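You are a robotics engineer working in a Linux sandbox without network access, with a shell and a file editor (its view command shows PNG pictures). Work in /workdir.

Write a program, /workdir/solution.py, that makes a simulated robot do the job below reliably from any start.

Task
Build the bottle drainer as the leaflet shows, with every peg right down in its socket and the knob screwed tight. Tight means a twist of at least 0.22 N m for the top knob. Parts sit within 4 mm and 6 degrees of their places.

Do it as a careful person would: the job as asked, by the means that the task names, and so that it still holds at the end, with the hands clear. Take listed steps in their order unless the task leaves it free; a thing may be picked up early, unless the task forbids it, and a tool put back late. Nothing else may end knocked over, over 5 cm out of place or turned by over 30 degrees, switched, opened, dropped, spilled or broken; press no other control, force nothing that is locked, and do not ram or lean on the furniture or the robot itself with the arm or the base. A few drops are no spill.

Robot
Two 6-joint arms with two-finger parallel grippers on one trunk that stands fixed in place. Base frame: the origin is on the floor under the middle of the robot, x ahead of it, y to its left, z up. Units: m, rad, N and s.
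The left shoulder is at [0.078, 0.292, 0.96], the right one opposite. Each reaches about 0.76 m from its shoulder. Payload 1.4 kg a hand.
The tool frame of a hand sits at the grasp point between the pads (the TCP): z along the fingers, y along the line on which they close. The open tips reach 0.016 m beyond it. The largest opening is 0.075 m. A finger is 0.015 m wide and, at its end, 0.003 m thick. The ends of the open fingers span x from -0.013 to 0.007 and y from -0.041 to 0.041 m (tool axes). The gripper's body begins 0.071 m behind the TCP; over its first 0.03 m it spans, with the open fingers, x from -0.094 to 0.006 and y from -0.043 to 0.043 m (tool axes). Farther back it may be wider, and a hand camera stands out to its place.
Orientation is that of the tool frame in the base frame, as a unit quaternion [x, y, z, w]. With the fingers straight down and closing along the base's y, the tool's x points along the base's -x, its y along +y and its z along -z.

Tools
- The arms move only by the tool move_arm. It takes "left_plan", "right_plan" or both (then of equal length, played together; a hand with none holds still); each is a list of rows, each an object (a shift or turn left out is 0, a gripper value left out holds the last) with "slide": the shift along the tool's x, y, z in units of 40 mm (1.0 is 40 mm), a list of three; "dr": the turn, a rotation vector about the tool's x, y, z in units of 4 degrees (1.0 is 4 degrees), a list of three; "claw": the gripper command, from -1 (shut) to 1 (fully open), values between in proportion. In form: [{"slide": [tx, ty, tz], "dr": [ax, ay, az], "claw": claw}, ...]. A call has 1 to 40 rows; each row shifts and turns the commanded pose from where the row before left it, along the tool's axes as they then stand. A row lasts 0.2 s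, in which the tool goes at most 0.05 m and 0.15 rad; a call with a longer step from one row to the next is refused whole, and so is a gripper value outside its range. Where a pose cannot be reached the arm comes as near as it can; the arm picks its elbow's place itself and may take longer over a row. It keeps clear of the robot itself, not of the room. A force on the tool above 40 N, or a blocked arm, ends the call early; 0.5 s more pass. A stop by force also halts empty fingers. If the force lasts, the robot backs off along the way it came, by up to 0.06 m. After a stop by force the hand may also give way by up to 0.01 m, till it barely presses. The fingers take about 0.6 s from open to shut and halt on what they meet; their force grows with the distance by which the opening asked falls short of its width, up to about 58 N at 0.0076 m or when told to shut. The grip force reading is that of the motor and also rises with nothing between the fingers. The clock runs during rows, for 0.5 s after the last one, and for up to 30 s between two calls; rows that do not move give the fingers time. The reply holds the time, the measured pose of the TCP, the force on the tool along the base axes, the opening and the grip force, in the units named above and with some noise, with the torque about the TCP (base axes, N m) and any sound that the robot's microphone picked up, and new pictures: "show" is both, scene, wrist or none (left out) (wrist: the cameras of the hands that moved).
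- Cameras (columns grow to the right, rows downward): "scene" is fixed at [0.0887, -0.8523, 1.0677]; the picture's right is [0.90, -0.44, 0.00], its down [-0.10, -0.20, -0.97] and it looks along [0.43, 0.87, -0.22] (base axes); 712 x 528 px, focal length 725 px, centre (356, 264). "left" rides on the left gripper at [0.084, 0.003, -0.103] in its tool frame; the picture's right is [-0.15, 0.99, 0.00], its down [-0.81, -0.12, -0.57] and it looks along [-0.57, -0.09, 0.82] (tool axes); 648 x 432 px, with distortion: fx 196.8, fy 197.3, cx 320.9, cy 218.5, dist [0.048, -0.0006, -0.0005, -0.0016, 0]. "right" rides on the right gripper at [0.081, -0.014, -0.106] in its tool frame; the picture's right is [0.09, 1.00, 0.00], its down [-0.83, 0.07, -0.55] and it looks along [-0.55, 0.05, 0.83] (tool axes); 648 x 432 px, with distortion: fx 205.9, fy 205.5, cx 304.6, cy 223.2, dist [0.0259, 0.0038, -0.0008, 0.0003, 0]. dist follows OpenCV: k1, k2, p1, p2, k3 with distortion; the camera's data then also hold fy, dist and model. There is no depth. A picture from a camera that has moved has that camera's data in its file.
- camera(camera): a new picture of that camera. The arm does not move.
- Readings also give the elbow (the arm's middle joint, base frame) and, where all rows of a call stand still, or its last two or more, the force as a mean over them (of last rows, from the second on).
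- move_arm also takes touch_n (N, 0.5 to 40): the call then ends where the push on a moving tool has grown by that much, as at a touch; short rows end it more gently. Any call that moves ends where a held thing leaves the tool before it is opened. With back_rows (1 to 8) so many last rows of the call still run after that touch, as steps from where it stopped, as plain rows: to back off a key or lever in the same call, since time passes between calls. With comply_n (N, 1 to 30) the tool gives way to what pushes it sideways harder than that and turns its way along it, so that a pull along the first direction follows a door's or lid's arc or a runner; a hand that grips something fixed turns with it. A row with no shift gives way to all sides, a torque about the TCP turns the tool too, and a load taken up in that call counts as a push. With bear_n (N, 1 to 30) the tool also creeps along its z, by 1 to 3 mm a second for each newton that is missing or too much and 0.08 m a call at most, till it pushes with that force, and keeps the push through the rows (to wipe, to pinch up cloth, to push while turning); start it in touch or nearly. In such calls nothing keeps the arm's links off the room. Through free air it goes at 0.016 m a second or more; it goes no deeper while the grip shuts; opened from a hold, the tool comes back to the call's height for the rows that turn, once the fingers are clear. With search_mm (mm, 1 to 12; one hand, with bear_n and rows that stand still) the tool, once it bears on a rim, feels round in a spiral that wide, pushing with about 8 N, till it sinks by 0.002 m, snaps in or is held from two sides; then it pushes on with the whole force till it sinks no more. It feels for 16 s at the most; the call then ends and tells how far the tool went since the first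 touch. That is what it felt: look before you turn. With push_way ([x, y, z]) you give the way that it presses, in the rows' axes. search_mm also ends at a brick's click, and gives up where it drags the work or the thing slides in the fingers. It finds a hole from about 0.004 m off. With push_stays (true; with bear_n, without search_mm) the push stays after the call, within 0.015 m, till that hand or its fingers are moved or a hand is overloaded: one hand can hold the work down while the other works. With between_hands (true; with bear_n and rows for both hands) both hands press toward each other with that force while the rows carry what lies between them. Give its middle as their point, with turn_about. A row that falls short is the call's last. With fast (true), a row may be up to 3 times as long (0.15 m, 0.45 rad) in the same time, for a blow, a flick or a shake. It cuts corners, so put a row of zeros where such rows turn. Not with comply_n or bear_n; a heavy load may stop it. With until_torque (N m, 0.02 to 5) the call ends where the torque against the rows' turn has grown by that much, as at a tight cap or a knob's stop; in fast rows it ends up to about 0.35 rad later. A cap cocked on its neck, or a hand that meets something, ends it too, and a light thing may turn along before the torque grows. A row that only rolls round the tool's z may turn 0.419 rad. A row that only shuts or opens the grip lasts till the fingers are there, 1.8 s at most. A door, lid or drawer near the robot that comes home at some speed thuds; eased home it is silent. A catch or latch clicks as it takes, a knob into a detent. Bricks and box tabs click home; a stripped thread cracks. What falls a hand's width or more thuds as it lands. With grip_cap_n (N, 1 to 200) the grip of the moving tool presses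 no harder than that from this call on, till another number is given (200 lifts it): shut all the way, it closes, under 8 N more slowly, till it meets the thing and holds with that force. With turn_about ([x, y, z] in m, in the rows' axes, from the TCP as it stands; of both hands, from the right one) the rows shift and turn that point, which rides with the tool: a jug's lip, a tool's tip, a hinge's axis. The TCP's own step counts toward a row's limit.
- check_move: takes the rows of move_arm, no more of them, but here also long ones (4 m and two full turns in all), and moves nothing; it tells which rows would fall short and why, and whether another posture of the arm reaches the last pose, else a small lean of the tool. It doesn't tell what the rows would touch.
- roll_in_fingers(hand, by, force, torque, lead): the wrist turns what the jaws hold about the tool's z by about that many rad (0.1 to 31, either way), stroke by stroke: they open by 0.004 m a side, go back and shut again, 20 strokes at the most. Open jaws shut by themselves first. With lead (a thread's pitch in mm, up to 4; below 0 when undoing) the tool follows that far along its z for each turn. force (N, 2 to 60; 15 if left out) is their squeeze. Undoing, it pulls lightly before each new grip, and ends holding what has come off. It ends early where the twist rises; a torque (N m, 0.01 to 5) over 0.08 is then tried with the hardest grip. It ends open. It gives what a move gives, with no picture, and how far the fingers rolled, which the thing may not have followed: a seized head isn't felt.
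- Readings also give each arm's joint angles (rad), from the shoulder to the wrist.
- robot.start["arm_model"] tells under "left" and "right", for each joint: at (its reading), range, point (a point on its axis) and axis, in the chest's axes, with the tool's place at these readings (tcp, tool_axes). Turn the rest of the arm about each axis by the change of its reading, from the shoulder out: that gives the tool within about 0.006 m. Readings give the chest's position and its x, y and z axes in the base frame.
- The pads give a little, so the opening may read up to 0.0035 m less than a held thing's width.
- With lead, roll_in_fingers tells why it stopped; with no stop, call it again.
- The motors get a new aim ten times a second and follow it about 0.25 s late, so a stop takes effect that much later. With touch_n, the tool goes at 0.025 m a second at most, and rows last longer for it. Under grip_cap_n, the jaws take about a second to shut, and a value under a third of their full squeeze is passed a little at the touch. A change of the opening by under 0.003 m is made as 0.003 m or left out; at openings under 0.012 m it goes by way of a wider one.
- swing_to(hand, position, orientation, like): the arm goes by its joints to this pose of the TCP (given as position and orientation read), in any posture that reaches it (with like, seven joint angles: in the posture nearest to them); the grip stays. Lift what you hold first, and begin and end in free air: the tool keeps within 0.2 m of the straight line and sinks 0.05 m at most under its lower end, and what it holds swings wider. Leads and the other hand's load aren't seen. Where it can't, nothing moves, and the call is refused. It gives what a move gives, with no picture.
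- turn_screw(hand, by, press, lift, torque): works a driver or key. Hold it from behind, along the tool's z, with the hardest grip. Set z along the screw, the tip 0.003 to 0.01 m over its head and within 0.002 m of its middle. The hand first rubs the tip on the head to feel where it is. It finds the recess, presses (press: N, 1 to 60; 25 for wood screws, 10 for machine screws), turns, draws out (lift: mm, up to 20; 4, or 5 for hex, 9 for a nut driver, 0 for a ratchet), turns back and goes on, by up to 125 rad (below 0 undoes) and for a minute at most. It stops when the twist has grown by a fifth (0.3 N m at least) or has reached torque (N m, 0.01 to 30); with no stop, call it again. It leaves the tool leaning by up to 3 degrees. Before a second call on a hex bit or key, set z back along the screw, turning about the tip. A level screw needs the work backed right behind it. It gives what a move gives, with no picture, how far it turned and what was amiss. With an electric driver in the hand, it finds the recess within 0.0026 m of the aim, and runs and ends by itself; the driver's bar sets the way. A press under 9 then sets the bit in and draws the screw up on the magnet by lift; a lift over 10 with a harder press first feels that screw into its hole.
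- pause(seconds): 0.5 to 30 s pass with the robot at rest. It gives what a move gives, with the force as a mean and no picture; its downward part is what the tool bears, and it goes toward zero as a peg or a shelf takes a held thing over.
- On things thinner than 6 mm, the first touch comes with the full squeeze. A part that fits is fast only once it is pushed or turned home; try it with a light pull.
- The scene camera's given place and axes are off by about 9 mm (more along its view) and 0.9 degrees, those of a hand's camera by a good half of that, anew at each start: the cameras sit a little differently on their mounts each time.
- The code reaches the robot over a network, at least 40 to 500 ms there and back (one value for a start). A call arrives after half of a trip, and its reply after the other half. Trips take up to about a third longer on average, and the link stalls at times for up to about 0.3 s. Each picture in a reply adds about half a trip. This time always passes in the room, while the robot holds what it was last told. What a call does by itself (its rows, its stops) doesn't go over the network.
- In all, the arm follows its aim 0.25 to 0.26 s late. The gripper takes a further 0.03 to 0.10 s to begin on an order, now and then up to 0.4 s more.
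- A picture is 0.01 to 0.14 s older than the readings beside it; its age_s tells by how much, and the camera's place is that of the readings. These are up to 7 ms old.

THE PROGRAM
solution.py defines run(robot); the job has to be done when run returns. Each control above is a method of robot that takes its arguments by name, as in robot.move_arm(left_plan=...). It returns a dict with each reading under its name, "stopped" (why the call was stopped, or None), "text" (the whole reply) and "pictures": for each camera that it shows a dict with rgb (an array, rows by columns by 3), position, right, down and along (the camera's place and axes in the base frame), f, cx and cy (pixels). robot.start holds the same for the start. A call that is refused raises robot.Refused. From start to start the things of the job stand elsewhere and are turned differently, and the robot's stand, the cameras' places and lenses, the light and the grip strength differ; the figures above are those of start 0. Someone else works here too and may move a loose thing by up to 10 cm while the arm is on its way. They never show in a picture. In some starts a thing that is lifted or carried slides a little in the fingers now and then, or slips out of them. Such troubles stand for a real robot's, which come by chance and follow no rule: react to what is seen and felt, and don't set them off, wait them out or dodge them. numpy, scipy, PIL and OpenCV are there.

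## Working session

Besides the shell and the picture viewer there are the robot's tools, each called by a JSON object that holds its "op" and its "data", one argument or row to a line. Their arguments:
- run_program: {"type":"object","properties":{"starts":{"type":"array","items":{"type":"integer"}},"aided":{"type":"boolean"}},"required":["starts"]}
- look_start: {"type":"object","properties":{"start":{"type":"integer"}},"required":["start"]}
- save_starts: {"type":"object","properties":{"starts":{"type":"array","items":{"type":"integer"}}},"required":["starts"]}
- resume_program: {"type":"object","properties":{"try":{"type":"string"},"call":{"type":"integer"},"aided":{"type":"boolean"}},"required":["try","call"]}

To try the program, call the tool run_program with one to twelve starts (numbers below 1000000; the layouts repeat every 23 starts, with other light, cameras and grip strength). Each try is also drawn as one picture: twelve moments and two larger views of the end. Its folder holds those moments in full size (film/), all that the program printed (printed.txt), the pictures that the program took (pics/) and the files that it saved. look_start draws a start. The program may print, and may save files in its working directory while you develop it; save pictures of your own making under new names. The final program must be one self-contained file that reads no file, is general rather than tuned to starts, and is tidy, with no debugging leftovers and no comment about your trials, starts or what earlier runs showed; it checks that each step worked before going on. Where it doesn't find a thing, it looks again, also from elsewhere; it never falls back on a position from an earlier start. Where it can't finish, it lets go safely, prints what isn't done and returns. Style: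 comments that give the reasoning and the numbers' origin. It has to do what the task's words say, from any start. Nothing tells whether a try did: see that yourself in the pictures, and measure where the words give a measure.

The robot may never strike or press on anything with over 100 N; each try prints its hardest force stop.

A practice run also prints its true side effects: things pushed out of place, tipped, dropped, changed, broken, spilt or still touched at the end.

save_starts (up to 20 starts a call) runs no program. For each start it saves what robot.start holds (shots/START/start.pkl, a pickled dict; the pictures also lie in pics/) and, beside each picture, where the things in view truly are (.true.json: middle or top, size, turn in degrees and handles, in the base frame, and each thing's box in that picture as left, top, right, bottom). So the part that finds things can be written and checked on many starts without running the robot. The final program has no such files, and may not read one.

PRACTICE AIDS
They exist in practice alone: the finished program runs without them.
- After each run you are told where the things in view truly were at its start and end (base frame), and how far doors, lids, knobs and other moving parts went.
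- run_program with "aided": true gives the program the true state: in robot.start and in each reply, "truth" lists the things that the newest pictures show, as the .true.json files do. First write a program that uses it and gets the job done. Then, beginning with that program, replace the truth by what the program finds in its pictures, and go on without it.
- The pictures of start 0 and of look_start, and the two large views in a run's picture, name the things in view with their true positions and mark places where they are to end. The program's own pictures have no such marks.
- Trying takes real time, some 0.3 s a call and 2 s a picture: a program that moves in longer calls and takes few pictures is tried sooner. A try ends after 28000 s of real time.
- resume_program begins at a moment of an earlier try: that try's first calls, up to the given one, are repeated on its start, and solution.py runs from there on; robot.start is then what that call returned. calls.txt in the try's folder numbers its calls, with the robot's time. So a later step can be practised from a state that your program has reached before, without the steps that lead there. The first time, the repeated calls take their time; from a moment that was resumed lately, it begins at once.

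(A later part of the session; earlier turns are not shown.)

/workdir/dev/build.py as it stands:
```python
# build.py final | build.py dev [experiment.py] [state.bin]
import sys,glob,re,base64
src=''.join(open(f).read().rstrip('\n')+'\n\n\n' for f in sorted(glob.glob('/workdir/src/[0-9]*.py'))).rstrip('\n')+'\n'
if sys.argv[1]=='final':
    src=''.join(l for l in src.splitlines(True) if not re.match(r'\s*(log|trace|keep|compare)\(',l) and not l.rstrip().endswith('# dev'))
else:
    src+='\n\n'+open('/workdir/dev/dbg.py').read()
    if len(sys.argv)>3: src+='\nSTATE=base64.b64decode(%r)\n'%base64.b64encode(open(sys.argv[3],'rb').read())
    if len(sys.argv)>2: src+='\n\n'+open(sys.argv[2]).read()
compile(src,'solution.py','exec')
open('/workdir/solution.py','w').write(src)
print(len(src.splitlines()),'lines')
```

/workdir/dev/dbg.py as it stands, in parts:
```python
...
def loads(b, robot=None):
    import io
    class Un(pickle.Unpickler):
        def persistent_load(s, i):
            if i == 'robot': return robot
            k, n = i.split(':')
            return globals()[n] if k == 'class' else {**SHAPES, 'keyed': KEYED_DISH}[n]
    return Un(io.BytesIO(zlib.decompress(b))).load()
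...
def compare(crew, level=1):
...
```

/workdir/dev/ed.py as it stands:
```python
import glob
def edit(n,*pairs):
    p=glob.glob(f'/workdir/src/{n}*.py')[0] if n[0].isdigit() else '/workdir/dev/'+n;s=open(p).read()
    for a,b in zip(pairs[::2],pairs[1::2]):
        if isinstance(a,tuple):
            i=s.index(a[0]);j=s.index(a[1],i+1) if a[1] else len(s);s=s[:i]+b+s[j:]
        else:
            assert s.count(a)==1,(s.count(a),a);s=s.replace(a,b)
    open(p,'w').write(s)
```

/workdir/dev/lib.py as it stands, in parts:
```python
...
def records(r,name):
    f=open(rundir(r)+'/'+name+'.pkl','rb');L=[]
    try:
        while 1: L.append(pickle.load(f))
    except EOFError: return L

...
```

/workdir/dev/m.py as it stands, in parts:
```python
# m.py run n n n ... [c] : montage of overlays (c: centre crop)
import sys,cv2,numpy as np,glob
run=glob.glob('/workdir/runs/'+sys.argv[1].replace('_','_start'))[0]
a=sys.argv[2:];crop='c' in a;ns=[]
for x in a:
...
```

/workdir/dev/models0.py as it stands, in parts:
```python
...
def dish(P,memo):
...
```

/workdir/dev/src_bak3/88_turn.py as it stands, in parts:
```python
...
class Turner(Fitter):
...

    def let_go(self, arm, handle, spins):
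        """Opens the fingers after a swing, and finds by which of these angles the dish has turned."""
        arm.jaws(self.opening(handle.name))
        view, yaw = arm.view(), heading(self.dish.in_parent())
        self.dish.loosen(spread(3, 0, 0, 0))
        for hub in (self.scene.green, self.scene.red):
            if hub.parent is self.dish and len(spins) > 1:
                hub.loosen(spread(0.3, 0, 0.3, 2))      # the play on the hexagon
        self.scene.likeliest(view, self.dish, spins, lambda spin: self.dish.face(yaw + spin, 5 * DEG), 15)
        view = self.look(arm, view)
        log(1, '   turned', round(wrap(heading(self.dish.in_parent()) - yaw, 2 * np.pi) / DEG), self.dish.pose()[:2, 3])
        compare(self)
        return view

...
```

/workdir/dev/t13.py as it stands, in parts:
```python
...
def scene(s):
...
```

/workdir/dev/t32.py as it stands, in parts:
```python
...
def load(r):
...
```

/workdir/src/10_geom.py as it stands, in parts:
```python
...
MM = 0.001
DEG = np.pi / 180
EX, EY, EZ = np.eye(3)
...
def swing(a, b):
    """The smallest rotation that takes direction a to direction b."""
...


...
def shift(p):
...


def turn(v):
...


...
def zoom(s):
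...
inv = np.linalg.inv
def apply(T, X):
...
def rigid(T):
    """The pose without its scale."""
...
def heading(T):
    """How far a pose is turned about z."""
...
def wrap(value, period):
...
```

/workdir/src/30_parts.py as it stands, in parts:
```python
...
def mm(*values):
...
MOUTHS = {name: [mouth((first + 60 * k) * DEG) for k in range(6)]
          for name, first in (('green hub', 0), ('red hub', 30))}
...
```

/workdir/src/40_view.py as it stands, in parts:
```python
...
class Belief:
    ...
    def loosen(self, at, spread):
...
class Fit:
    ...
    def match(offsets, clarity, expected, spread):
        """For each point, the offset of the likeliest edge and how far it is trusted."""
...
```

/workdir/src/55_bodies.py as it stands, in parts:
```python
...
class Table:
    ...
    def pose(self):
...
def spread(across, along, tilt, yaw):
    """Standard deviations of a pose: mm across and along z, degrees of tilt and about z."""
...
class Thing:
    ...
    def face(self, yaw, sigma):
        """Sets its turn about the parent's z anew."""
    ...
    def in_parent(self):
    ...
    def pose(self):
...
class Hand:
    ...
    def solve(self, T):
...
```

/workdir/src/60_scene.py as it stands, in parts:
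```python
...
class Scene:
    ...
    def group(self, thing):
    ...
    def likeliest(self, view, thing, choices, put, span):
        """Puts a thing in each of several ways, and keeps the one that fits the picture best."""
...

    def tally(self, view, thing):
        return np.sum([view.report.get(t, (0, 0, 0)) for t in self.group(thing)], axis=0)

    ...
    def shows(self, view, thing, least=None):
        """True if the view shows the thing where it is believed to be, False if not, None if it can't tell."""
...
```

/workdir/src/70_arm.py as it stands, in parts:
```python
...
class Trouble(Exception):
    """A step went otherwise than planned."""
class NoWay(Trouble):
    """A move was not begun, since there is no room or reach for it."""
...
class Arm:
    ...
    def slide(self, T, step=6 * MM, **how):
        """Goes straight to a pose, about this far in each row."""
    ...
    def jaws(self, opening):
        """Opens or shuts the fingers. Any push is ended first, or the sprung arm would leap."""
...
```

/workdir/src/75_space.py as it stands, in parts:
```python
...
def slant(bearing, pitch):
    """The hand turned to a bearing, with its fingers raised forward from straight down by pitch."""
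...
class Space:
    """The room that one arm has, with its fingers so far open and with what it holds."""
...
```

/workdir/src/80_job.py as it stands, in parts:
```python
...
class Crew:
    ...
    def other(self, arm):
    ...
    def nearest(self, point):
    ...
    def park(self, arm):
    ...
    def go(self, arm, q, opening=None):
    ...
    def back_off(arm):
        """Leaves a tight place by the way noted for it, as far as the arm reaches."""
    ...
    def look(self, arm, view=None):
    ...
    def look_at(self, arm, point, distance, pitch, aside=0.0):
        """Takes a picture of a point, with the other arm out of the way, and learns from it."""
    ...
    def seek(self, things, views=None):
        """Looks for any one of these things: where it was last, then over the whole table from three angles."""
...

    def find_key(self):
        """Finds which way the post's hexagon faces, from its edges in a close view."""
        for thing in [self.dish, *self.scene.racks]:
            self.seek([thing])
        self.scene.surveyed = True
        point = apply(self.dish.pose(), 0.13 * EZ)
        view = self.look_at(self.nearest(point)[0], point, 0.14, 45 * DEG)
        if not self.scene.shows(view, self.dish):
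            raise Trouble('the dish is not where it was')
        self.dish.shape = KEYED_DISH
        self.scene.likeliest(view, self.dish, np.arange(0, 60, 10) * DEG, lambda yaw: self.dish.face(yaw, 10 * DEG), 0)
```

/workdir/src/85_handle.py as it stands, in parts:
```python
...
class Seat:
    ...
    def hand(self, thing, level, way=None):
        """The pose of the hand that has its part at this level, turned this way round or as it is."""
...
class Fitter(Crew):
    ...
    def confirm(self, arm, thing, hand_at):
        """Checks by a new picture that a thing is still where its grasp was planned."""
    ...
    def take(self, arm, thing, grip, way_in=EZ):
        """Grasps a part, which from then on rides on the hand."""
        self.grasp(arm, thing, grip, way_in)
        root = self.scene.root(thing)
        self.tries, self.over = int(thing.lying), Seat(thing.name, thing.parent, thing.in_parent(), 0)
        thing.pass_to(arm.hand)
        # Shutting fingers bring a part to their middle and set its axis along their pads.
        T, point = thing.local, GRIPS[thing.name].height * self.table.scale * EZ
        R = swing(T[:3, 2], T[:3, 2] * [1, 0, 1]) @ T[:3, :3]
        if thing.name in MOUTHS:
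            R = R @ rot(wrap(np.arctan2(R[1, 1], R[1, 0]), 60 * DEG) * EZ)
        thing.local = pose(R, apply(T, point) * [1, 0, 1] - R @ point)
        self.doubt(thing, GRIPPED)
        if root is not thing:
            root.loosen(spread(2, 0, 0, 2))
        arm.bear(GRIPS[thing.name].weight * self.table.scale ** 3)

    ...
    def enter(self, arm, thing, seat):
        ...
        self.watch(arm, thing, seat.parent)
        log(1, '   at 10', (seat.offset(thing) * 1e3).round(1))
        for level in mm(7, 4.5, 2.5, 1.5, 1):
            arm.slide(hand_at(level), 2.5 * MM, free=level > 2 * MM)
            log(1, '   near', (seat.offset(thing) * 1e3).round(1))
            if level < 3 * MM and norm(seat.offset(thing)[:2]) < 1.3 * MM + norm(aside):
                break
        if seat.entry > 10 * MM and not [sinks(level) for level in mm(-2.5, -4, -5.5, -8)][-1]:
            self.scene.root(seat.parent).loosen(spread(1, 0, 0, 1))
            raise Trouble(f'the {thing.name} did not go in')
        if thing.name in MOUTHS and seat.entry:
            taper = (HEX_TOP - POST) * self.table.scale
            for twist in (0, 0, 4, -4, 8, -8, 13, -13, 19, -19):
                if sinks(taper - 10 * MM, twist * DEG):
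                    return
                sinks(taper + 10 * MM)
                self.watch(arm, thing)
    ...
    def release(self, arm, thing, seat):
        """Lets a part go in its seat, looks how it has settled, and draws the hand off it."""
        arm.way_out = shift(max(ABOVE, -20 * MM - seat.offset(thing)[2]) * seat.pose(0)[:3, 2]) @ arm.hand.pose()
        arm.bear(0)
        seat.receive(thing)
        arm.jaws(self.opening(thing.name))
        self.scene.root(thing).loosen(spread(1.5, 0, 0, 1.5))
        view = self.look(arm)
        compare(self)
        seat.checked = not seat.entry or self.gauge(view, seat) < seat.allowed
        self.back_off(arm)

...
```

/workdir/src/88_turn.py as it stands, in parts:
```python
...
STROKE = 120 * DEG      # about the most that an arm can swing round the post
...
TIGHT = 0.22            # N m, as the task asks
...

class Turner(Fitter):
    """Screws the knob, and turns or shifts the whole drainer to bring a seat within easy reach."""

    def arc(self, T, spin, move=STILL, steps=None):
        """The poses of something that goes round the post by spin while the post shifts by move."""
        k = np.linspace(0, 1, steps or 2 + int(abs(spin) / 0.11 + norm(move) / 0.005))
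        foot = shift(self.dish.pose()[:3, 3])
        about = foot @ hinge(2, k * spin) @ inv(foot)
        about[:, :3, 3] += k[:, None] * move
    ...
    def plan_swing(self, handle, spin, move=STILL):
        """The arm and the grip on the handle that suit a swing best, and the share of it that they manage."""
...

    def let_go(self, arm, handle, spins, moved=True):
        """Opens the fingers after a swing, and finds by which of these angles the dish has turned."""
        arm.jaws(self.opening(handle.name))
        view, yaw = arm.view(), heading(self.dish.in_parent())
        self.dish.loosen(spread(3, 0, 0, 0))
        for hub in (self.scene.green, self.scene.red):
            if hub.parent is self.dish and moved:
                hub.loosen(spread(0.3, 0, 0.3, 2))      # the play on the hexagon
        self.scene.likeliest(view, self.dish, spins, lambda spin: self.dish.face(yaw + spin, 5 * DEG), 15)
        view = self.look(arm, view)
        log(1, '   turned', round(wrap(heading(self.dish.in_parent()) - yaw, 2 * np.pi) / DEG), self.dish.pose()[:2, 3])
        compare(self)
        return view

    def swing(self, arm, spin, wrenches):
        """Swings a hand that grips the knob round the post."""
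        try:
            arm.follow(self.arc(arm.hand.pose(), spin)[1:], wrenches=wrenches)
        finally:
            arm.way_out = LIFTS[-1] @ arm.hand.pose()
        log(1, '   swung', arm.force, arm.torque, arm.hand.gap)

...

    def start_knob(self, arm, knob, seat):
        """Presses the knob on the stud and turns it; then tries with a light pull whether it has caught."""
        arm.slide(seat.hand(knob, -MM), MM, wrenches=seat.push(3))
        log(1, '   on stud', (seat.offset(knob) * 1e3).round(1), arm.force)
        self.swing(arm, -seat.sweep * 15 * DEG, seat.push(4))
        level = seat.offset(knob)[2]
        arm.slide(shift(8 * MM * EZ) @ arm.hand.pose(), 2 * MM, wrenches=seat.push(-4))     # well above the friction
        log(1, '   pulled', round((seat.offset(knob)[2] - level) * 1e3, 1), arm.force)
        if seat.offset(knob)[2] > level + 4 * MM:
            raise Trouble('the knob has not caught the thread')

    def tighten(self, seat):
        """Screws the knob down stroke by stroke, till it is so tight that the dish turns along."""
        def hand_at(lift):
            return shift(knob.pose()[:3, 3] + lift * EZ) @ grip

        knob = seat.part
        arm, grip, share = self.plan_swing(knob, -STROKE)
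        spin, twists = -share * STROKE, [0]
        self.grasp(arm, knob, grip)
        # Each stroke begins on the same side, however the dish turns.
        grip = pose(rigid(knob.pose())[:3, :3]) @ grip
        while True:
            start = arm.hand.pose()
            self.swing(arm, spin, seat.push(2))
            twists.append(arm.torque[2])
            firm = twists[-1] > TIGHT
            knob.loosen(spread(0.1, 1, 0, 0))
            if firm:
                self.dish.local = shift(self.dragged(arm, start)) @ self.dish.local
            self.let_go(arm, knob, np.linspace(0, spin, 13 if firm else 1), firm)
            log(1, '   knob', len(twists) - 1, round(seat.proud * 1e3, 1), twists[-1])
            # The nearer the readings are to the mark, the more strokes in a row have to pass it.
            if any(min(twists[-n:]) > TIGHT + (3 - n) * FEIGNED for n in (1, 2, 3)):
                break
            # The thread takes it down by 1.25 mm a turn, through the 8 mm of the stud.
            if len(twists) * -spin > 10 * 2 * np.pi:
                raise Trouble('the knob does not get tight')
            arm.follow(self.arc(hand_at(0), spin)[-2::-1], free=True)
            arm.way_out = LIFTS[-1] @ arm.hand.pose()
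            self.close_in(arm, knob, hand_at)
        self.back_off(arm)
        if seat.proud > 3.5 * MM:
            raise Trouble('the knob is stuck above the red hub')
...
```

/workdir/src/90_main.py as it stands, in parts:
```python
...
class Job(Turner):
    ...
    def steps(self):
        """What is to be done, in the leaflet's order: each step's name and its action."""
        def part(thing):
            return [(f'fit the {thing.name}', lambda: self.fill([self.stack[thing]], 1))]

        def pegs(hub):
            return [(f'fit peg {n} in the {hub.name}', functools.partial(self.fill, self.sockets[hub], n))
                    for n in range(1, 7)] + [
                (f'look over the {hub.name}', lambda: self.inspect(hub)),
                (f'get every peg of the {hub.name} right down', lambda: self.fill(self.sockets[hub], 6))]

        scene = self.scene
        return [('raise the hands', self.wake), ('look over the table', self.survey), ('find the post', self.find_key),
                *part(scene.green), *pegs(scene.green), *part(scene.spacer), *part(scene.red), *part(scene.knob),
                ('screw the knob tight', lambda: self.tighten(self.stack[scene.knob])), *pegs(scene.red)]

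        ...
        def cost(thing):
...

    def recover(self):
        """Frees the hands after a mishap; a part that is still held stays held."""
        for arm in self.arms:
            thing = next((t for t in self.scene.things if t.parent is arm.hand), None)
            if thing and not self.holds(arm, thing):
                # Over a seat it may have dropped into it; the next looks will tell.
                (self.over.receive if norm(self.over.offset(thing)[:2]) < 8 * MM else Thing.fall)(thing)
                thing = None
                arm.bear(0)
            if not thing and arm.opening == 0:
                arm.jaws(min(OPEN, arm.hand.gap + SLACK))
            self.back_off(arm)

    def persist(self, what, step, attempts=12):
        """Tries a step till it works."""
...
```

```bash
cd /workdir/dev; export OMP_NUM_THREADS=1; python - <<'E'
from lib import *
C=records('032_67','calls')
for i in range(505,550):
    n,x=C[i]
    if n=='camera':
        print(i,[(t['name'][:8],t['centre'],t.get('yaw'),t.get('tilt')) for t in x['truth'] if t['name'] in('red hub','top knob','drip dish','green hub','wooden spacer')])
    else: print(i,n,x['time'],x['right_ft_force'],x['right_ft_torque'],x['right_finger_gap'],[l for l in x['text'].split('\n') if 'sound' in l])
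E
python m.py 032_67 122-125
```

```text
505 [('drip dis', [0.595, -0.101, 0.813], 7.0, 0), ('green hu', [0.595, -0.1, 0.772], 6.0, 0), ('red hub', [0.595, -0.101, 0.875], -173.0, 0), ('wooden s', [0.595, -0.1, 0.823], -72.0, 0)]
506 move_arm 1130.5 [0.8, 1.1, 0.5] [-0.01, 0.11, 0.01] 0.0325 []
507 move_arm 1134.7 [-2.8, -2.3, 1.3] [-0.12, 0.01, 0.06] 0.0325 []
508 move_arm 1136.4 [-2.0, -0.9, 1.8] [0.1, -0.02, 0.04] 0.0325 []
509 move_arm 1138.1 [-1.4, -0.8, -0.3] [0.02, -0.01, -0.01] 0.0467 []
510 [('drip dis', [0.595, -0.101, 0.813], 7.0, 0), ('green hu', [0.595, -0.1, 0.772], 6.0, 0), ('red hub', [0.595, -0.101, 0.875], -173.0, 0), ('wooden s', [0.595, -0.1, 0.823], -72.0, 0)]
511 move_arm 1143.3 [-7.3, -0.5, -0.3] [0.0, -0.05, -0.07] 0.0467 []
512 [('drip dis', [0.595, -0.101, 0.813], 7.0, 0), ('green hu', [0.595, -0.1, 0.772], 6.0, 0), ('red hub', [0.595, -0.101, 0.875], -173.0, 0), ('wooden s', [0.595, -0.1, 0.823], -72.0, 0)]
513 move_arm 1145.9 [-2.3, 0.2, 0.7] [-0.06, -0.08, -0.01] 0.0328 []
514 move_arm 1150.0 [-2.9, -1.9, 1.1] [0.06, 0.04, 0.09] 0.0328 []
515 move_arm 1151.7 [-2.3, -1.2, 0.3] [-0.04, -0.06, 0.04] 0.0328 []
516 move_arm 1153.4 [-2.4, -1.7, 0.9] [0.01, 0.01, -0.03] 0.0467 []
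517 [('drip dis', [0.595, -0.101, 0.813], 7.0, 0), ('green hu', [0.595, -0.1, 0.772], 6.0, 0), ('red hub', [0.595, -0.101, 0.875], -173.0, 0), ('wooden s', [0.595, -0.1, 0.823], -72.0, 0)]
518 move_arm 1158.5 [-5.6, -0.7, -0.3] [0.01, -0.07, -0.01] 0.0467 []
519 [('drip dis', [0.595, -0.101, 0.813], 7.0, 0), ('green hu', [0.595, -0.1, 0.772], 6.0, 0), ('red hub', [0.595, -0.101, 0.875], -173.0, 0), ('wooden s', [0.595, -0.1, 0.823], -72.0, 0)]
520 move_arm 1161.1 [-2.9, 0.2, 0.1] [0.03, -0.03, 0.02] 0.0328 []
521 move_arm 1165.2 [-3.5, -0.8, 1.0] [0.04, -0.05, 0.02] 0.0328 []
522 move_arm 1166.9 [-1.1, -0.9, 0.2] [0.09, -0.04, 0.05] 0.0328 []
523 move_arm 1168.6 [-1.8, -1.8, -0.5] [0.03, -0.01, 0.0] 0.0467 []
524 [('drip dis', [0.595, -0.101, 0.813], 7.0, 0), ('green hu', [0.595, -0.1, 0.772], 6.0, 0), ('red hub', [0.595, -0.101, 0.875], -173.0, 0), ('wooden s', [0.595, -0.1, 0.823], -72.0, 0)]
525 move_arm 1173.6 [-6.0, 0.0, -1.1] [-0.01, -0.06, -0.04] 0.0467 []
526 [('drip dis', [0.595, -0.101, 0.813], 7.0, 0), ('green hu', [0.595, -0.1, 0.772], 6.0, 0), ('red hub', [0.595, -0.101, 0.875], -173.0, 0), ('wooden s', [0.595, -0.1, 0.823], -72.0, 0)]
527 move_arm 1176.2 [-4.0, 0.8, 0.0] [0.0, 0.01, -0.03] 0.0328 []
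528 move_arm 1180.4 [-4.5, -2.2, 1.3] [-0.04, -0.06, 0.1] 0.0328 []
529 move_arm 1182.1 [-4.4, -2.3, 0.4] [0.16, -0.13, 0.03] 0.0328 []
530 move_arm 1184.0 [-1.7, -0.9, -0.6] [0.01, 0.02, 0.01] 0.0467 []
531 [('drip dis', [0.595, -0.101, 0.813], 7.0, 0), ('green hu', [0.595, -0.1, 0.772], 6.0, 0), ('red hub', [0.595, -0.101, 0.875], -166.0, 0), ('wooden s', [0.595, -0.101, 0.823], -76.0, 0)]
532 move_arm 1189.3 [-4.1, -0.1, -0.8] [-0.01, -0.03, -0.04] 0.0467 []
533 [('drip dis', [0.595, -0.101, 0.813], 7.0, 0), ('green hu', [0.595, -0.1, 0.772], 6.0, 0), ('red hub', [0.595, -0.101, 0.875], -166.0, 0), ('wooden s', [0.595, -0.101, 0.823], -76.0, 0)]
534 move_arm 1192.0 [-6.0, 0.3, -0.4] [-0.03, -0.13, -0.05] 0.0325 []
535 move_arm 1196.1 [-4.1, -2.3, 1.8] [0.11, 0.01, 0.03] 0.0325 []
536 move_arm 1197.8 [-4.3, -2.6, -0.7] [0.2, -0.06, 0.01] 0.0325 []
537 move_arm 1199.5 [-1.8, -0.7, 1.4] [0.04, -0.01, 0.01] 0.0467 []
538 [('drip dis', [0.595, -0.101, 0.813], 7.0, 0), ('green hu', [0.595, -0.1, 0.772], 6.0, 0), ('red hub', [0.595, -0.101, 0.875], -166.0, 0), ('wooden s', [0.595, -0.101, 0.823], -76.0, 0)]
539 move_arm 1204.6 [-7.0, 0.1, -0.8] [-0.04, -0.05, -0.04] 0.0467 []
540 [('drip dis', [0.595, -0.101, 0.813], 7.0, 0), ('green hu', [0.595, -0.1, 0.772], 6.0, 0), ('red hub', [0.595, -0.101, 0.875], -166.0, 0), ('wooden s', [0.595, -0.101, 0.823], -76.0, 0)]
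541 move_arm 1207.3 [-2.8, 1.4, 0.0] [0.0, -0.1, -0.05] 0.0325 []
542 move_arm 1211.5 [-0.6, -0.2, 0.6] [-0.28, 0.03, 0.58] 0.0325 []
543 move_arm 1213.2 [-3.0, -1.2, -0.1] [0.03, -0.01, -0.02] 0.0325 []
544 move_arm 1214.9 [-0.9, -0.3, 0.6] [0.0, 0.01, -0.02] 0.0467 []
545 [('drip dis', [0.593, -0.085, 0.813], -20.0, 0), ('green hu', [0.593, -0.085, 0.772], -21.0, 0), ('red hub', [0.593, -0.085, 0.875], 167.0, 0), ('wooden s', [0.592, -0.086, 0.823], -103.0, 0)]
546 move_arm 1220.3 [1.3, -0.3, -0.9] [0.02, -0.01, 0.05] 0.0467 []
547 move_arm 1225.4 [3.3, 0.5, 0.1] [-0.02, -0.04, -0.07] 0.0275 []
548 [('drip dis', [0.593, -0.085, 0.813], -20.0, 0), ('green hu', [0.593, -0.085, 0.772], -21.0, 0), ('red hub', [0.593, -0.085, 0.875], 167.0, 0), ('wooden s', [0.592, -0.086, 0.823], -103.0, 0)]
549 move_arm 1229.3 [0.2, 0.1, 0.7] [0.01, 0.03, 0.05] 0.0275 []
```

View /workdir/dev/a.jpg

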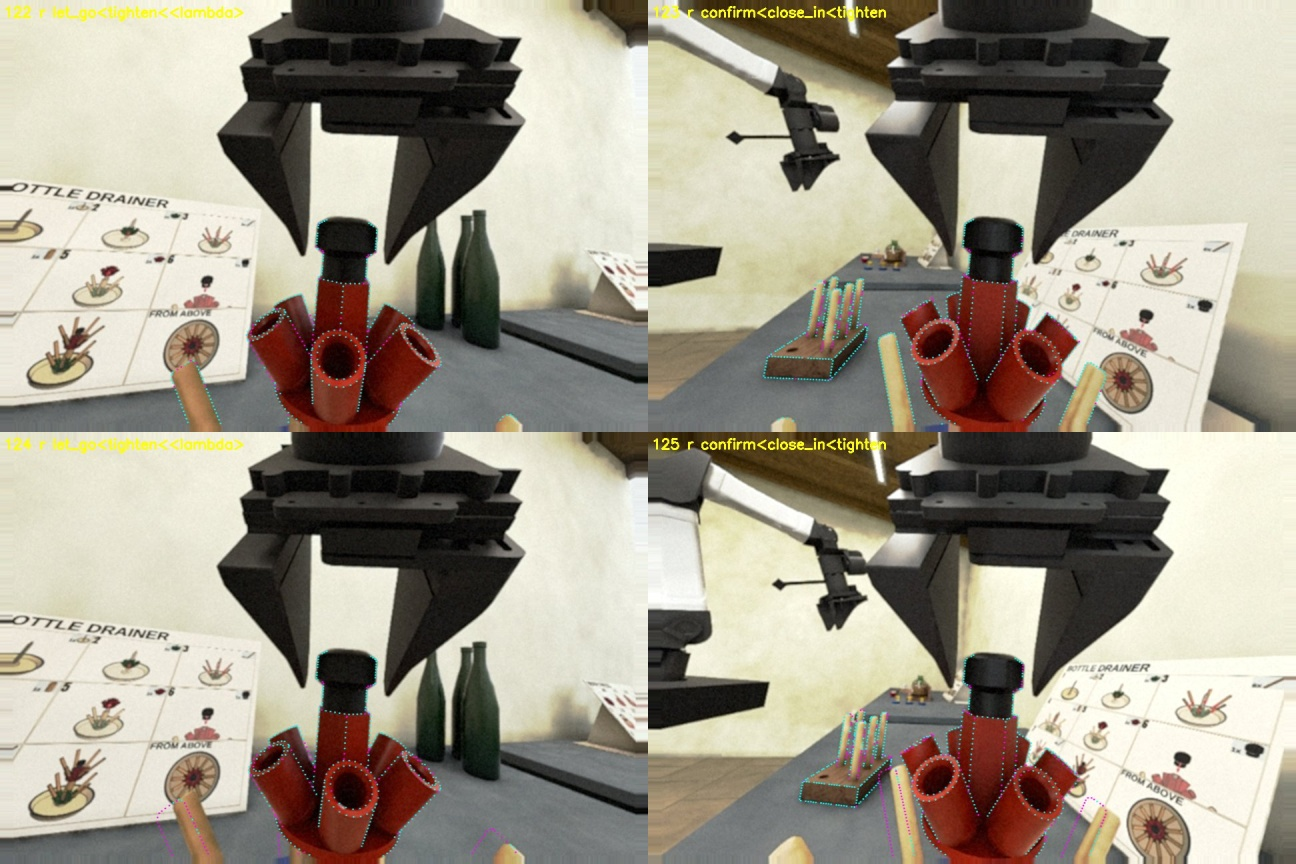

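```bash
cd /workdir; cat src/10_geom.py src/75_space.py
```

```text
"""Builds the bottle drainer in the leaflet's order: green hub, its six pegs, spacer, red hub, knob, six pegs.

The arms' readings are off by millimetres and degrees, while a peg has about a millimetre of play at
its socket. So everything is steered by the hand cameras. Models of the parts are fitted to the
edges in each picture, and one Kalman filter keeps the parts' poses together with the errors of
arms and cameras, the table's height and the parts' scale. Moves are planned in true postures and
turned into aims that allow for the joints' friction and softness.

Each step is checked by sight or by feel. A failed check raises Trouble, and the step is taken up
again from what is then seen.
"""

import collections
import contextlib
import functools
import itertools

import cv2
import numpy as np
from scipy.linalg import block_diag
from scipy.sparse.csgraph import dijkstra
from scipy.spatial import ConvexHull
from scipy.spatial.transform import Rotation

MM = 0.001
DEG = np.pi / 180
EX, EY, EZ = np.eye(3)
DICE = np.random.default_rng(0)


# ---------------------------------------------------------------- geometry

def norm(v):
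    return np.linalg.norm(v, axis=-1)


def unit(v):
    v = np.asarray(v, float)
    return v / np.maximum(norm(v), 1e-12)[..., None]


def rot(v):
    """Rotation matrix of a rotation vector."""
    return cv2.Rodrigues(np.array(v, float))[0]


def rotvec(R):
    """Rotation vector of a rotation matrix (OpenCV's own rounds tiny turns to zero)."""
    v = np.array([R[2, 1] - R[1, 2], R[0, 2] - R[2, 0], R[1, 0] - R[0, 1]]) / 2
    sine, cosine = norm(v), (np.trace(R[:3, :3]) - 1) / 2
    if cosine < -0.99:
        return cv2.Rodrigues(np.array(R[:3, :3]))[0].ravel()
    return v if sine < 1e-9 else v * np.arctan2(sine, cosine) / sine


def swing(a, b):
    """The smallest rotation that takes direction a to direction b."""
    return rot(unit(np.cross(a, b)) * angle(a, b))


def pose(R=np.eye(3), p=(0, 0, 0)):
    T = np.eye(4)
    T[:3, :3], T[:3, 3] = R, p
    return T


def shift(p):
    return pose(p=p)


def turn(v):
    return pose(rot(v))


def nudge(v):
    """Pose from a shift and a rotation vector."""
    return pose(rot(v[3:6]), v[:3])


def zoom(s):
    return np.diag([s, s, s, 1.0])


inv = np.linalg.inv


def apply(T, X):
    return np.asarray(X) @ T[:3, :3].T + T[:3, 3]


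def skew(v):
    return np.array([[0, -v[2], v[1]], [v[2], 0, -v[0]], [-v[1], v[0], 0]])


def adjoint(T):
    """Takes a twist (shift, then turn) in the axes of T to one about the base's origin."""
    A = np.zeros((6, 6))
    A[:3, :3] = A[3:, 3:] = T[:3, :3]
    A[:3, 3:] = skew(T[:3, 3]) @ T[:3, :3]
    return A


def rigid(T):
    """The pose without its scale."""
    return T @ zoom(1 / norm(T[:3, 0]))


def angle(a, b):
    return np.arctan2(norm(np.cross(a, b)), (a * b).sum(-1))


def heading(T):
    """How far a pose is turned about z."""
    return np.arctan2(T[1, 0], T[0, 0])


def wrap(value, period):
    return (value + period / 2) % period - period / 2
# ---------------------------------------------------------------- planning moves

DOWN = turn(np.pi * EY)     # the hand pointing straight down, with its camera toward the robot


def slant(bearing, pitch):
    """The hand turned to a bearing, with its fingers raised forward from straight down by pitch."""
    return hinge(2, bearing) @ hinge(1, -np.asarray(pitch)) @ DOWN


class Space:
    """The room that one arm has, with its fingers so far open and with what it holds."""

    MARGIN = 18 * MM        # on the way from one place to another
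    LEEWAY = 0.05           # rad kept from the joints' limits

    def __init__(self, scene, arm, opening=None, ignore=(), alone=False):
        self.hand = arm.hand
        things = [t for t in scene.known() if t not in ignore]
        other = next(c for c in scene.cameras if c is not arm.camera)
        limbs = [Limb(other.hand, k, s) for k, s in [*LINKS.items(), (6, other.shape), (6, other.hand.shape)]]
        self.solids = merge([BODY, *(limb.shape.placed(limb.pose(), 15 * MM) for limb in limbs if not alone),
                             *(t.shape.placed(t.pose()) for t in things if t.base is not arm.hand)])
        gap = max(arm.hand.gap, arm.opening) if opening is None else opening
        held = [carry(inv(arm.hand.pose()) @ t.pose(), t.shape.balls) for t in things if t.base is arm.hand]
        self.balls = np.vstack([hand_shape(int(round(gap / MM))).balls, arm.camera.shape.balls, *held])
        # Until the table has been surveyed, the arm stays above the height of the post.
        self.floor = scene.table.height + (0 if scene.surveyed else 0.245)

    def spheres(self, q):
        F = frames(self.hand.side, q)
        return np.concatenate([carry(F[6], self.balls), *(carry(F[k], s.balls) for k, s in LINKS.items())], axis=-2)

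    def clearance(self, q):
        B = self.spheres(q)
        return np.minimum(gaps(B, self.solids, 0.03), B[..., 2] - B[..., 3] - self.floor).min(-1)

    def cost(self, poses, least=0.0):
        """Rates rows of poses that belong together: the nearer a limit or a thing the worse, inf if barred."""
        q = self.hand.solve(poses)
        ok, cost = leeway(q).min(-1) > 0, np.full(q.shape[:-2], np.inf)
        if ok.any():
            q = q[ok]
            room, clear, stretched = self.hand.leeway(q).min(-1), self.clearance(q).min(-1), stretch(q).max(-1)
            twisted = norm(q[:, 0, 4:] - [np.pi / 2, 0]) ** 2
            cramped = np.exp(-np.maximum(clear, 0) / 0.006)
            cost[ok] = np.where((room > self.LEEWAY) & (clear > least),
                                0.25 * twisted + 2 * np.exp(-room / 0.1) + 3 * stretched + 10 * stretched ** 2
                                + 3 * cramped + 6 * cramped ** 4, np.inf)
        return cost

    def route(self, goal):
        """Postures along a clear way to a posture: the shortest through a net of raised stopovers."""
        start = self.hand.q
        ends = np.array([start, goal])
        at_ends = self.clearance(ends)
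        # Beyond the work stand the leaflet, bottles and a wall: no stopover lies farther out than need be.
        farthest = max(0.56, norm(self.spheres(ends)[..., :2] - shoulder(self.hand.side)[:2]).max() + 0.02)

        def between(a, b, step):
            return np.linspace(a, b, 2 + int(norm((b - a) * LEVER) / step))[1:]

        def clear(q):
            # Near either end there is only as much room as that end leaves.
            need = (at_ends - 2 * MM + 8 * margin * norm((q[:, None] - ends) * LEVER)).min(1)
            return self.clearance(q) > np.minimum(need, margin)

        for count, scatter, margin in ((0, 0, self.MARGIN), (60, 0.12, self.MARGIN), (200, 0.35, self.MARGIN),
                                       (200, 0.2, self.MARGIN / 3)):
            stops = start + np.clip(DICE.uniform(-0.2, 1.2, (count, 1)), 0, 1) * (goal - start)
            stops += DICE.uniform(0, 3 * scatter, (count, 2)) @ [[0, -1, 0, 0.5, 0, 0], [0, -0.3, -1, 0.8, 0, 0]]
            stops += DICE.normal(0, scatter, (count, 6)) * [0.6, 0.3, 0.3, 1, 1, 1]
            # Some more lie all round both ends, to lead out of tight places.
            near = np.tile(fk(self.hand.side, ends), (count // 5, 1, 1))
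            near[:, :3, 3] += 0.05 * unit(DICE.normal(0.7 * EZ, 1, (len(near), 3)))
            stops = np.vstack([stops, self.hand.solve(near)])
            stops = stops[self.hand.leeway(stops) > self.LEEWAY]
            out = norm(self.spheres(stops)[..., :2] - shoulder(self.hand.side)[:2]).max(1, initial=0)
            nodes = np.vstack([ends, stops[clear(stops) & (out < farthest)]])
            length, passed = norm((nodes[:, None] - nodes) * LEVER) + 0.03, set()
            for _ in range(150):
                total, towards = dijkstra(length, indices=1, return_predecessors=True)
                if np.isinf(total[0]):
                    break
                legs = [(0, towards[0])]
                while legs[-1][1] != 1:
                    legs.append((legs[-1][1], towards[legs[-1][1]]))
                for a, b in legs:
                    if (a, b) not in passed and not clear(between(nodes[a], nodes[b], 0.01)).all():
                        length[a, b] = length[b, a] = np.inf
                        break
                    passed.add((a, b))
                else:
                    path = np.vstack([start, *(between(nodes[a], nodes[b], 0.035) for a, b in legs)])
                    return np.vstack([path[1:-1], path[-1] + 0.3 * (path[-2] - path[-1]), goal])
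        raise NoWay('there is no clear way for the arm')

    def viewpoint(self, camera, point, distance, pitch, aside=0.0):
        """A posture from which the camera sees a point, as near to the view asked for as can be."""
        to_point = point - shoulder(self.hand.side)
        turned, tilted, farther, skewed = np.array(list(itertools.product(
            np.arange(-60, 61, 20) * DEG, np.arange(-30, 46, 15) * DEG, (1, 1.25, 1.6, 2.1), (-0.5, 0, 0.5)))).T
        T = slant(np.arctan2(to_point[1], to_point[0]) + aside + turned, pitch + tilted)
        # The part of the picture that the fingers leave free lies a little off the tool's z.
        sight = distance * farther[:, None] * unit([-0.22, 0, 0.97] + skewed[:, None] * EY)
        T[:, :3, 3] = point - (T[:, :3, :3] @ (camera.mount[:3, 3] + sight)[..., None])[..., 0]
        unlike = 2 * turned ** 2 + 3 * tilted ** 2 + 3 * np.log(farther) + skewed ** 2
        cost = self.cost(T[:, None], self.MARGIN) + unlike
        planes, bounds = self.solids
        for k in np.argsort(cost)[:np.isfinite(cost).sum()]:
            eye = apply(T[k], camera.mount[:3, 3])
            short = (point - eye) * (1 - 0.06 / norm(point - eye))
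            if not hidden(short[None], (planes @ shift(eye), bounds - [*eye, 0]))[0]:
                return self.hand.solve(T[k])
        raise NoWay('there is no place to look from')
```

```bash
cd /workdir/dev; export OMP_NUM_THREADS=1; cat > t50.py <<'E'
import glob,pickle,numpy as np,re,sys,collections
K=collections.defaultdict(collections.Counter)
for d in sorted(sum((glob.glob('/workdir/runs/'+p+'*') for p in sys.argv[1:]),[])):
    f=open(d+'/calls.pkl','rb');who={}
    for l in open(d+'/dbg.txt'):
        m=re.match(r'P(\d+) c(\d+) t\d+ (\w+) (\S+)',l)
        if m: who[int(m[2])]='<'.join(m[4].split('<')[:2])
    cur=None;i=-1
    try:
        while 1:
            n,x=pickle.load(f);i+=1
            if n!='camera': continue
            T={t['name']:t for t in x.get('truth') or []}
            if 'drip dish' in T:
                v=T['drip dish']['yaw']
                if cur is not None: K[who.get(i)][int(np.clip((v-cur+180)%360-180,-9,9))]+=1
                cur=v
    except EOFError: pass
for k,v in K.items(): print(k,sorted(v.items()))
E
python t50.py 031 032 033
```

```text
None [(0, 306)]
look_at<find_key [(0, 34)]
confirm<grasp [(0, 729)]
confirm<close_in [(0, 1470)]
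watch<watch [(0, 500)]
release<fill [(0, 534)]
let_go<shove [(-9, 96), (-4, 1), (-1, 4), (0, 11), (1, 5)]
look_at<settle [(0, 64)]
look_at<inspect [(0, 121)]
cross_check<fill [(0, 84)]
let_go<tighten [(-9, 43), (-8, 1), (-5, 1), (-3, 1), (-2, 1), (-1, 3), (0, 686)]
look_at<seek [(0, 382)]
release<settle [(0, 2)]
release<set_down [(0, 1)]
watch<lift [(0, 376)]
watch<enter [(0, 783)]
```

```bash
cd /workdir/dev; export OMP_NUM_THREADS=1; cat > e41.py <<'E'
from ed import edit
edit('60', '''    def tally(self, view, thing):''', '''    def disturb(self, thing, by):
        """Allows for a touch having moved what bears a thing, by about so many millimetres and degrees.

        The heavy dish doesn't turn at a touch. Its hubs do, on the hexagon, and the upper one more easily.
        """
        root = self.root(thing)
        root.loosen(spread(by, 0, 0, by * (root is not self.dish)))
        for hub, turned in ((self.green, 2), (self.red, 4)):
            if hub.parent is root:
                hub.loosen(spread(0.2, 0, 0.2, turned))

    def tally(self, view, thing):''')
edit('85', '''            root.loosen(spread(2, 0, 0, 2))''', '''            self.scene.disturb(root, 2)''',
 '''self.scene.root(seat.parent).loosen(spread(1, 0, 0, 1))''', '''self.scene.disturb(seat.parent, 1)''',
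 '''self.scene.root(thing).loosen(spread(1.5, 0, 0, 1.5))''', '''self.scene.disturb(thing, 1.5)''')
edit('88', ('''    def let_go(self, arm, handle, spins, moved=True):''', '''    def swing(self, arm'''), '''    def let_go(self, arm, handle, spins):
        """Opens the fingers after a swing, and finds by which of these angles, if any, the dish has turned."""
        arm.jaws(self.opening(handle.name))
        view, yaw = arm.view(), heading(self.dish.in_parent())
        self.scene.disturb(handle, 3)
        if len(spins):
            self.scene.likeliest(view, self.dish, spins, lambda spin: self.dish.face(yaw + spin, 5 * DEG), 15)
        self.look(arm, view)
        log(1, '   turned', round(wrap(heading(self.dish.in_parent()) - yaw, 2 * np.pi) / DEG), self.dish.pose()[:2, 3])
        compare(self)

''', '''class Turner(Fitter):''', '''def askew(hub):
    """How far a hub is turned against the post's hexagon."""
    return wrap(heading(hub.in_parent()), 60 * DEG)


class Turner(Fitter):''',
'''    def start_knob(self''', '''    def pinch(self, hub):
        """Turns a hub straight, by shutting the fingers on the place where one of its pegs or sockets belongs."""
        def hand_at(grip, back):
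            return rigid(hub.pose()) @ turn(-askew(hub) * EZ) @ grip @ shift(-back * EZ)

        # The fingers' ends take a peg near its top, or a socket by its rim, and start clear of either.
        height, opening = mm(71 if len(self.scene.group(hub)) > 1 else -3, 37) * self.table.scale
        grips = np.concatenate([rigid(zoom(self.table.scale) @ T) @ shift(height * EZ)
                                @ slant(np.pi, np.arange(0, 60, 10) * DEG) for T in MOUTHS[hub.name]])
        poses = np.stack([hand_at(grips, back) for back in mm(10, 25, 40)], axis=1)
        costs = np.array([Space(self.scene, arm, opening, alone=True).cost(poses, -MM) for arm in self.arms])
        k, best = np.unravel_index(costs.argmin(), costs.shape)
        log(1, '   pinch', k, best, costs.round(1).reshape(2, 6, -1).min(-1).tolist())
        if np.isinf(costs.min()):
            raise NoWay(f'no hand can turn the {hub.name}')
        arm, grip = self.arms[k], grips[best]
        self.park(self.other(arm))
        self.go(arm, arm.hand.solve(hand_at(grip, 40 * MM)), opening)
        arm.way_out = arm.hand.pose()
        for back in mm(24, 15, 10):
            self.confirm(arm, hub, functools.partial(hand_at, grip))
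            arm.slide(hand_at(grip, back), 2.5 * MM, free=True)
            log(1, '   at pinch', ((inv(hand_at(grip, back)) @ arm.hand.pose())[:3, 3] * 1e3).round(1))
        arm.jaws(0)
        log(1, '   shut', arm.hand.gap)
        arm.jaws(opening)
        self.scene.disturb(hub, 1)
        self.back_off(arm)
        self.look(arm)

    def centre(self, hub):
        """Brings a hub to the middle of its play on the hexagon: 7 degrees either way, where 6 are allowed."""
        for allowed in (2.5, 2.5, 3, 4):
            log(1, '   askew', hub.name, round(askew(hub) / DEG, 1))
            compare(self)
            if abs(askew(hub)) < allowed * DEG:
                return
            with contextlib.suppress(NoWay):
                self.pinch(hub)
        print(f'The {hub.name} stays turned by about {askew(hub) / DEG:.0f} degrees.')

    def start_knob(self''',
'''        knob = seat.part
        arm, grip, share = self.plan_swing(knob, -STROKE)''', '''        knob, red = seat.part, self.scene.red
        for hub in (self.scene.green, red):
            self.centre(hub)
        allowed = max(2 * DEG, abs(askew(red))) + 1.5 * DEG
        arm, grip, share = self.plan_swing(knob, -STROKE)''',
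'''np.linspace(0, spin, 13 if firm else 1), firm)''', '''np.linspace(0, spin, 13 * firm))''',
'''            # The thread takes it down''', '''            if max(twists) < TIGHT and abs(askew(red)) > allowed:
                raise Trouble('the red hub has turned under the knob')
            # The thread takes it down''')
edit('80', '''        point = apply(self.dish.pose(), 0.13 * EZ)
        view = self.look_at(self.nearest(point)[0], point, 0.14, 45 * DEG)
        if not self.scene.shows(view, self.dish):
            raise Trouble('the dish is not where it was')
        self.dish.shape''', '''        view = self.look_at_post()
        self.dish.shape''',
'''    def find_key(self):''', '''    def look_at_post(self):
        point = apply(self.dish.pose(), 0.13 * EZ)
        view = self.look_at(self.nearest(point)[0], point, 0.14, 45 * DEG)
        if not self.scene.shows(view, self.dish):
            raise Trouble('the dish is not where it was')
        return view

    def find_key(self):''')
edit('90', '''*pegs(scene.green), *part(scene.spacer), *part(scene.red), *part(scene.knob),
''', '''*pegs(scene.green), ('set the green hub straight', self.straighten),
                *part(scene.spacer), *part(scene.red), *part(scene.knob),
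''', '''    def recover(self):''', '''    def straighten(self):
        """Fitting its pegs may have turned the green hub; this is seen best before the spacer hides the post."""
        self.seek([self.dish])
        log(1, '   before post', round(askew(self.scene.green) / DEG, 1))
        compare(self)
        with contextlib.suppress(NoWay):
            self.look_at_post()
        self.centre(self.scene.green)

    def recover(self):''')
E
cp -r ../src src_bak10; python e41.py; cat > x11.py <<'E'
def run(robot):
    global askew
    c=loads(STATE,Spy(robot));S=c.scene
    hub=S.red if S.red.parent is S.dish else S.green
    real=askew
    for off in (0,7,-7,7,-7):
        if off:
            askew=lambda h:real(h)-off*DEG
            try: c.pinch(hub)
            except Trouble as e: log(0,'trouble',e);c.recover()
            askew=real
        log(1,'FORCED',off)
        c.persist('centre',c.straighten if hub is S.green else lambda:c.centre(hub))
E
ls ../runs/033_start73/s_*; cd ..; grep -n -E "^done" runs/033_start73/dbg.txt | head -20
```

```text
../runs/033_start73/s_000_c0.bin
../runs/033_start73/s_004_c4.bin
../runs/033_start73/s_026_c26.bin
../runs/033_start73/s_028_c28.bin
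../runs/033_start73/s_052_c52.bin
../runs/033_start73/s_079_c79.bin
../runs/033_start73/s_106_c106.bin
../runs/033_start73/s_133_c133.bin
../runs/033_start73/s_162_c162.bin
../runs/033_start73/s_189_c189.bin
../runs/033_start73/s_239_c239.bin
../runs/033_start73/s_244_c244.bin
../runs/033_start73/s_246_c246.bin
../runs/033_start73/s_269_c269.bin
../runs/033_start73/s_292_c292.bin
../runs/033_start73/s_314_c314.bin
../runs/033_start73/s_451_c451.bin
../runs/033_start73/s_479_c479.bin
../runs/033_start73/s_508_c508.bin
../runs/033_start73/s_538_c538.bin
../runs/033_start73/s_567_c567.bin
../runs/033_start73/s_615_c615.bin
../runs/033_start73/s_667_c667.bin
../runs/033_start73/s_672_c672.bin
1:done raise the hands 6.8
905:done look over the table 52.5
909:done find the post 86.7
949:done fit the green hub 141.6
995:done fit peg 1 in the green hub 192.2
1041:done fit peg 2 in the green hub 245.4
1087:done fit peg 3 in the green hub 299.6
1135:done fit peg 4 in the green hub 355.6
1181:done fit peg 5 in the green hub 409.5
1257:done fit peg 6 in the green hub 520.4
1279:done look over the green hub 538.2
1284:done get every peg of the green hub right down 542.6
1323:done fit the spacer 593.6
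1362:done fit the red hub 633.7
1400:done fit the knob 688.5
1596:done screw the knob tight 1018.5
1640:done fit peg 1 in the red hub 1071.1
1685:done fit peg 2 in the red hub 1123.5
1731:done fit peg 3 in the red hub 1181.8
1776:done fit peg 4 in the red hub 1231.0
```

```bash
cd /workdir; export OMP_NUM_THREADS=1; sed -i "s/^    real=askew/    real=askew\n    if hub is S.green: c.persist('peg',lambda:c.fill(c.sockets[hub],6));c.persist('insp',lambda:c.inspect(hub))/" dev/x11.py; python dev/build.py dev dev/x11.py runs/033_start73/s_189_c189.bin
```

```text
2734 lines
```

{"op": "resume_program", "data": {
  "try": "033_start73",
  "call": 189,
  "aided": true
}}

```text
start 73: the program ran to its end; ended at 791 s after 165 calls; force stops 0; side effects: the hand isn't clear of bt peg12; picture: runs/035_start73/film.png
truly, at the start (base frame, m): drip dish middle [0.527, -0.038, 0.812], turned -177.0 degrees; green hub middle [0.632, 0.203, 0.742], turned 110.0 degrees; red hub middle [0.478, -0.244, 0.742], turned -137.0 degrees; drainer peg middle [0.45, 0.266, 0.775], turned 96.0 degrees; drainer peg middle [0.492, 0.288, 0.775], turned 151.0 degrees; drainer peg middle [0.47, 0.228, 0.775], turned 158.0 degrees; drainer peg middle [0.512, 0.25, 0.775], turned -18.0 degrees; drainer peg middle [0.491, 0.19, 0.775], turned 143.0 degrees; drainer peg middle [0.533, 0.212, 0.775], turned 123.0 degrees; drainer peg middle [0.287, -0.221, 0.775], turned 60.0 degrees; drainer peg middle [0.335, -0.223, 0.775], turned -155.0 degrees; drainer peg middle [0.285, -0.264, 0.775], turned -47.0 degrees; drainer peg middle [0.333, -0.266, 0.775], turned -19.0 degrees; drainer peg middle [0.283, -0.307, 0.775], turned 18.0 degrees; drainer peg middle [0.331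, -0.309, 0.775], turned 149.0 degrees; wooden spacer middle [0.535, -0.44, 0.742], turned 101.0 degrees
truly, at the end (base frame, m): drip dish middle [0.524, -0.039, 0.812], turned 92.0 degrees; green hub middle [0.525, -0.039, 0.77], turned 30.0 degrees; red hub middle [0.478, -0.244, 0.742], turned -137.0 degrees; drainer peg middle [0.45, 0.266, 0.775], turned 96.0 degrees; drainer peg middle [0.492, 0.289, 0.775], turned 151.0 degrees; drainer peg middle [0.47, 0.228, 0.775], turned 158.0 degrees; drainer peg middle [0.512, 0.251, 0.775], turned -18.0 degrees; drainer peg middle [0.573, -0.011, 0.799], turned 76.0 degrees; drainer peg middle [0.525, 0.017, 0.799], turned 28.0 degrees; drainer peg middle [0.573, -0.068, 0.799], turned 6.0 degrees; drainer peg middle [0.476, -0.011, 0.799], turned 57.0 degrees; drainer peg middle [0.284, -0.264, 0.775], turned -46.0 degrees; drainer peg middle [0.331, -0.266, 0.775], turned -19.0 degrees; drainer peg middle [0.476, -0.067, 0.799], turned -105.0 degrees; drainer peg middle [0.525, -0.095, 0.799], turned 169.0 degrees; wooden spacer middle [0.535, -0.44, 0.742], turned 101.0 degrees
```

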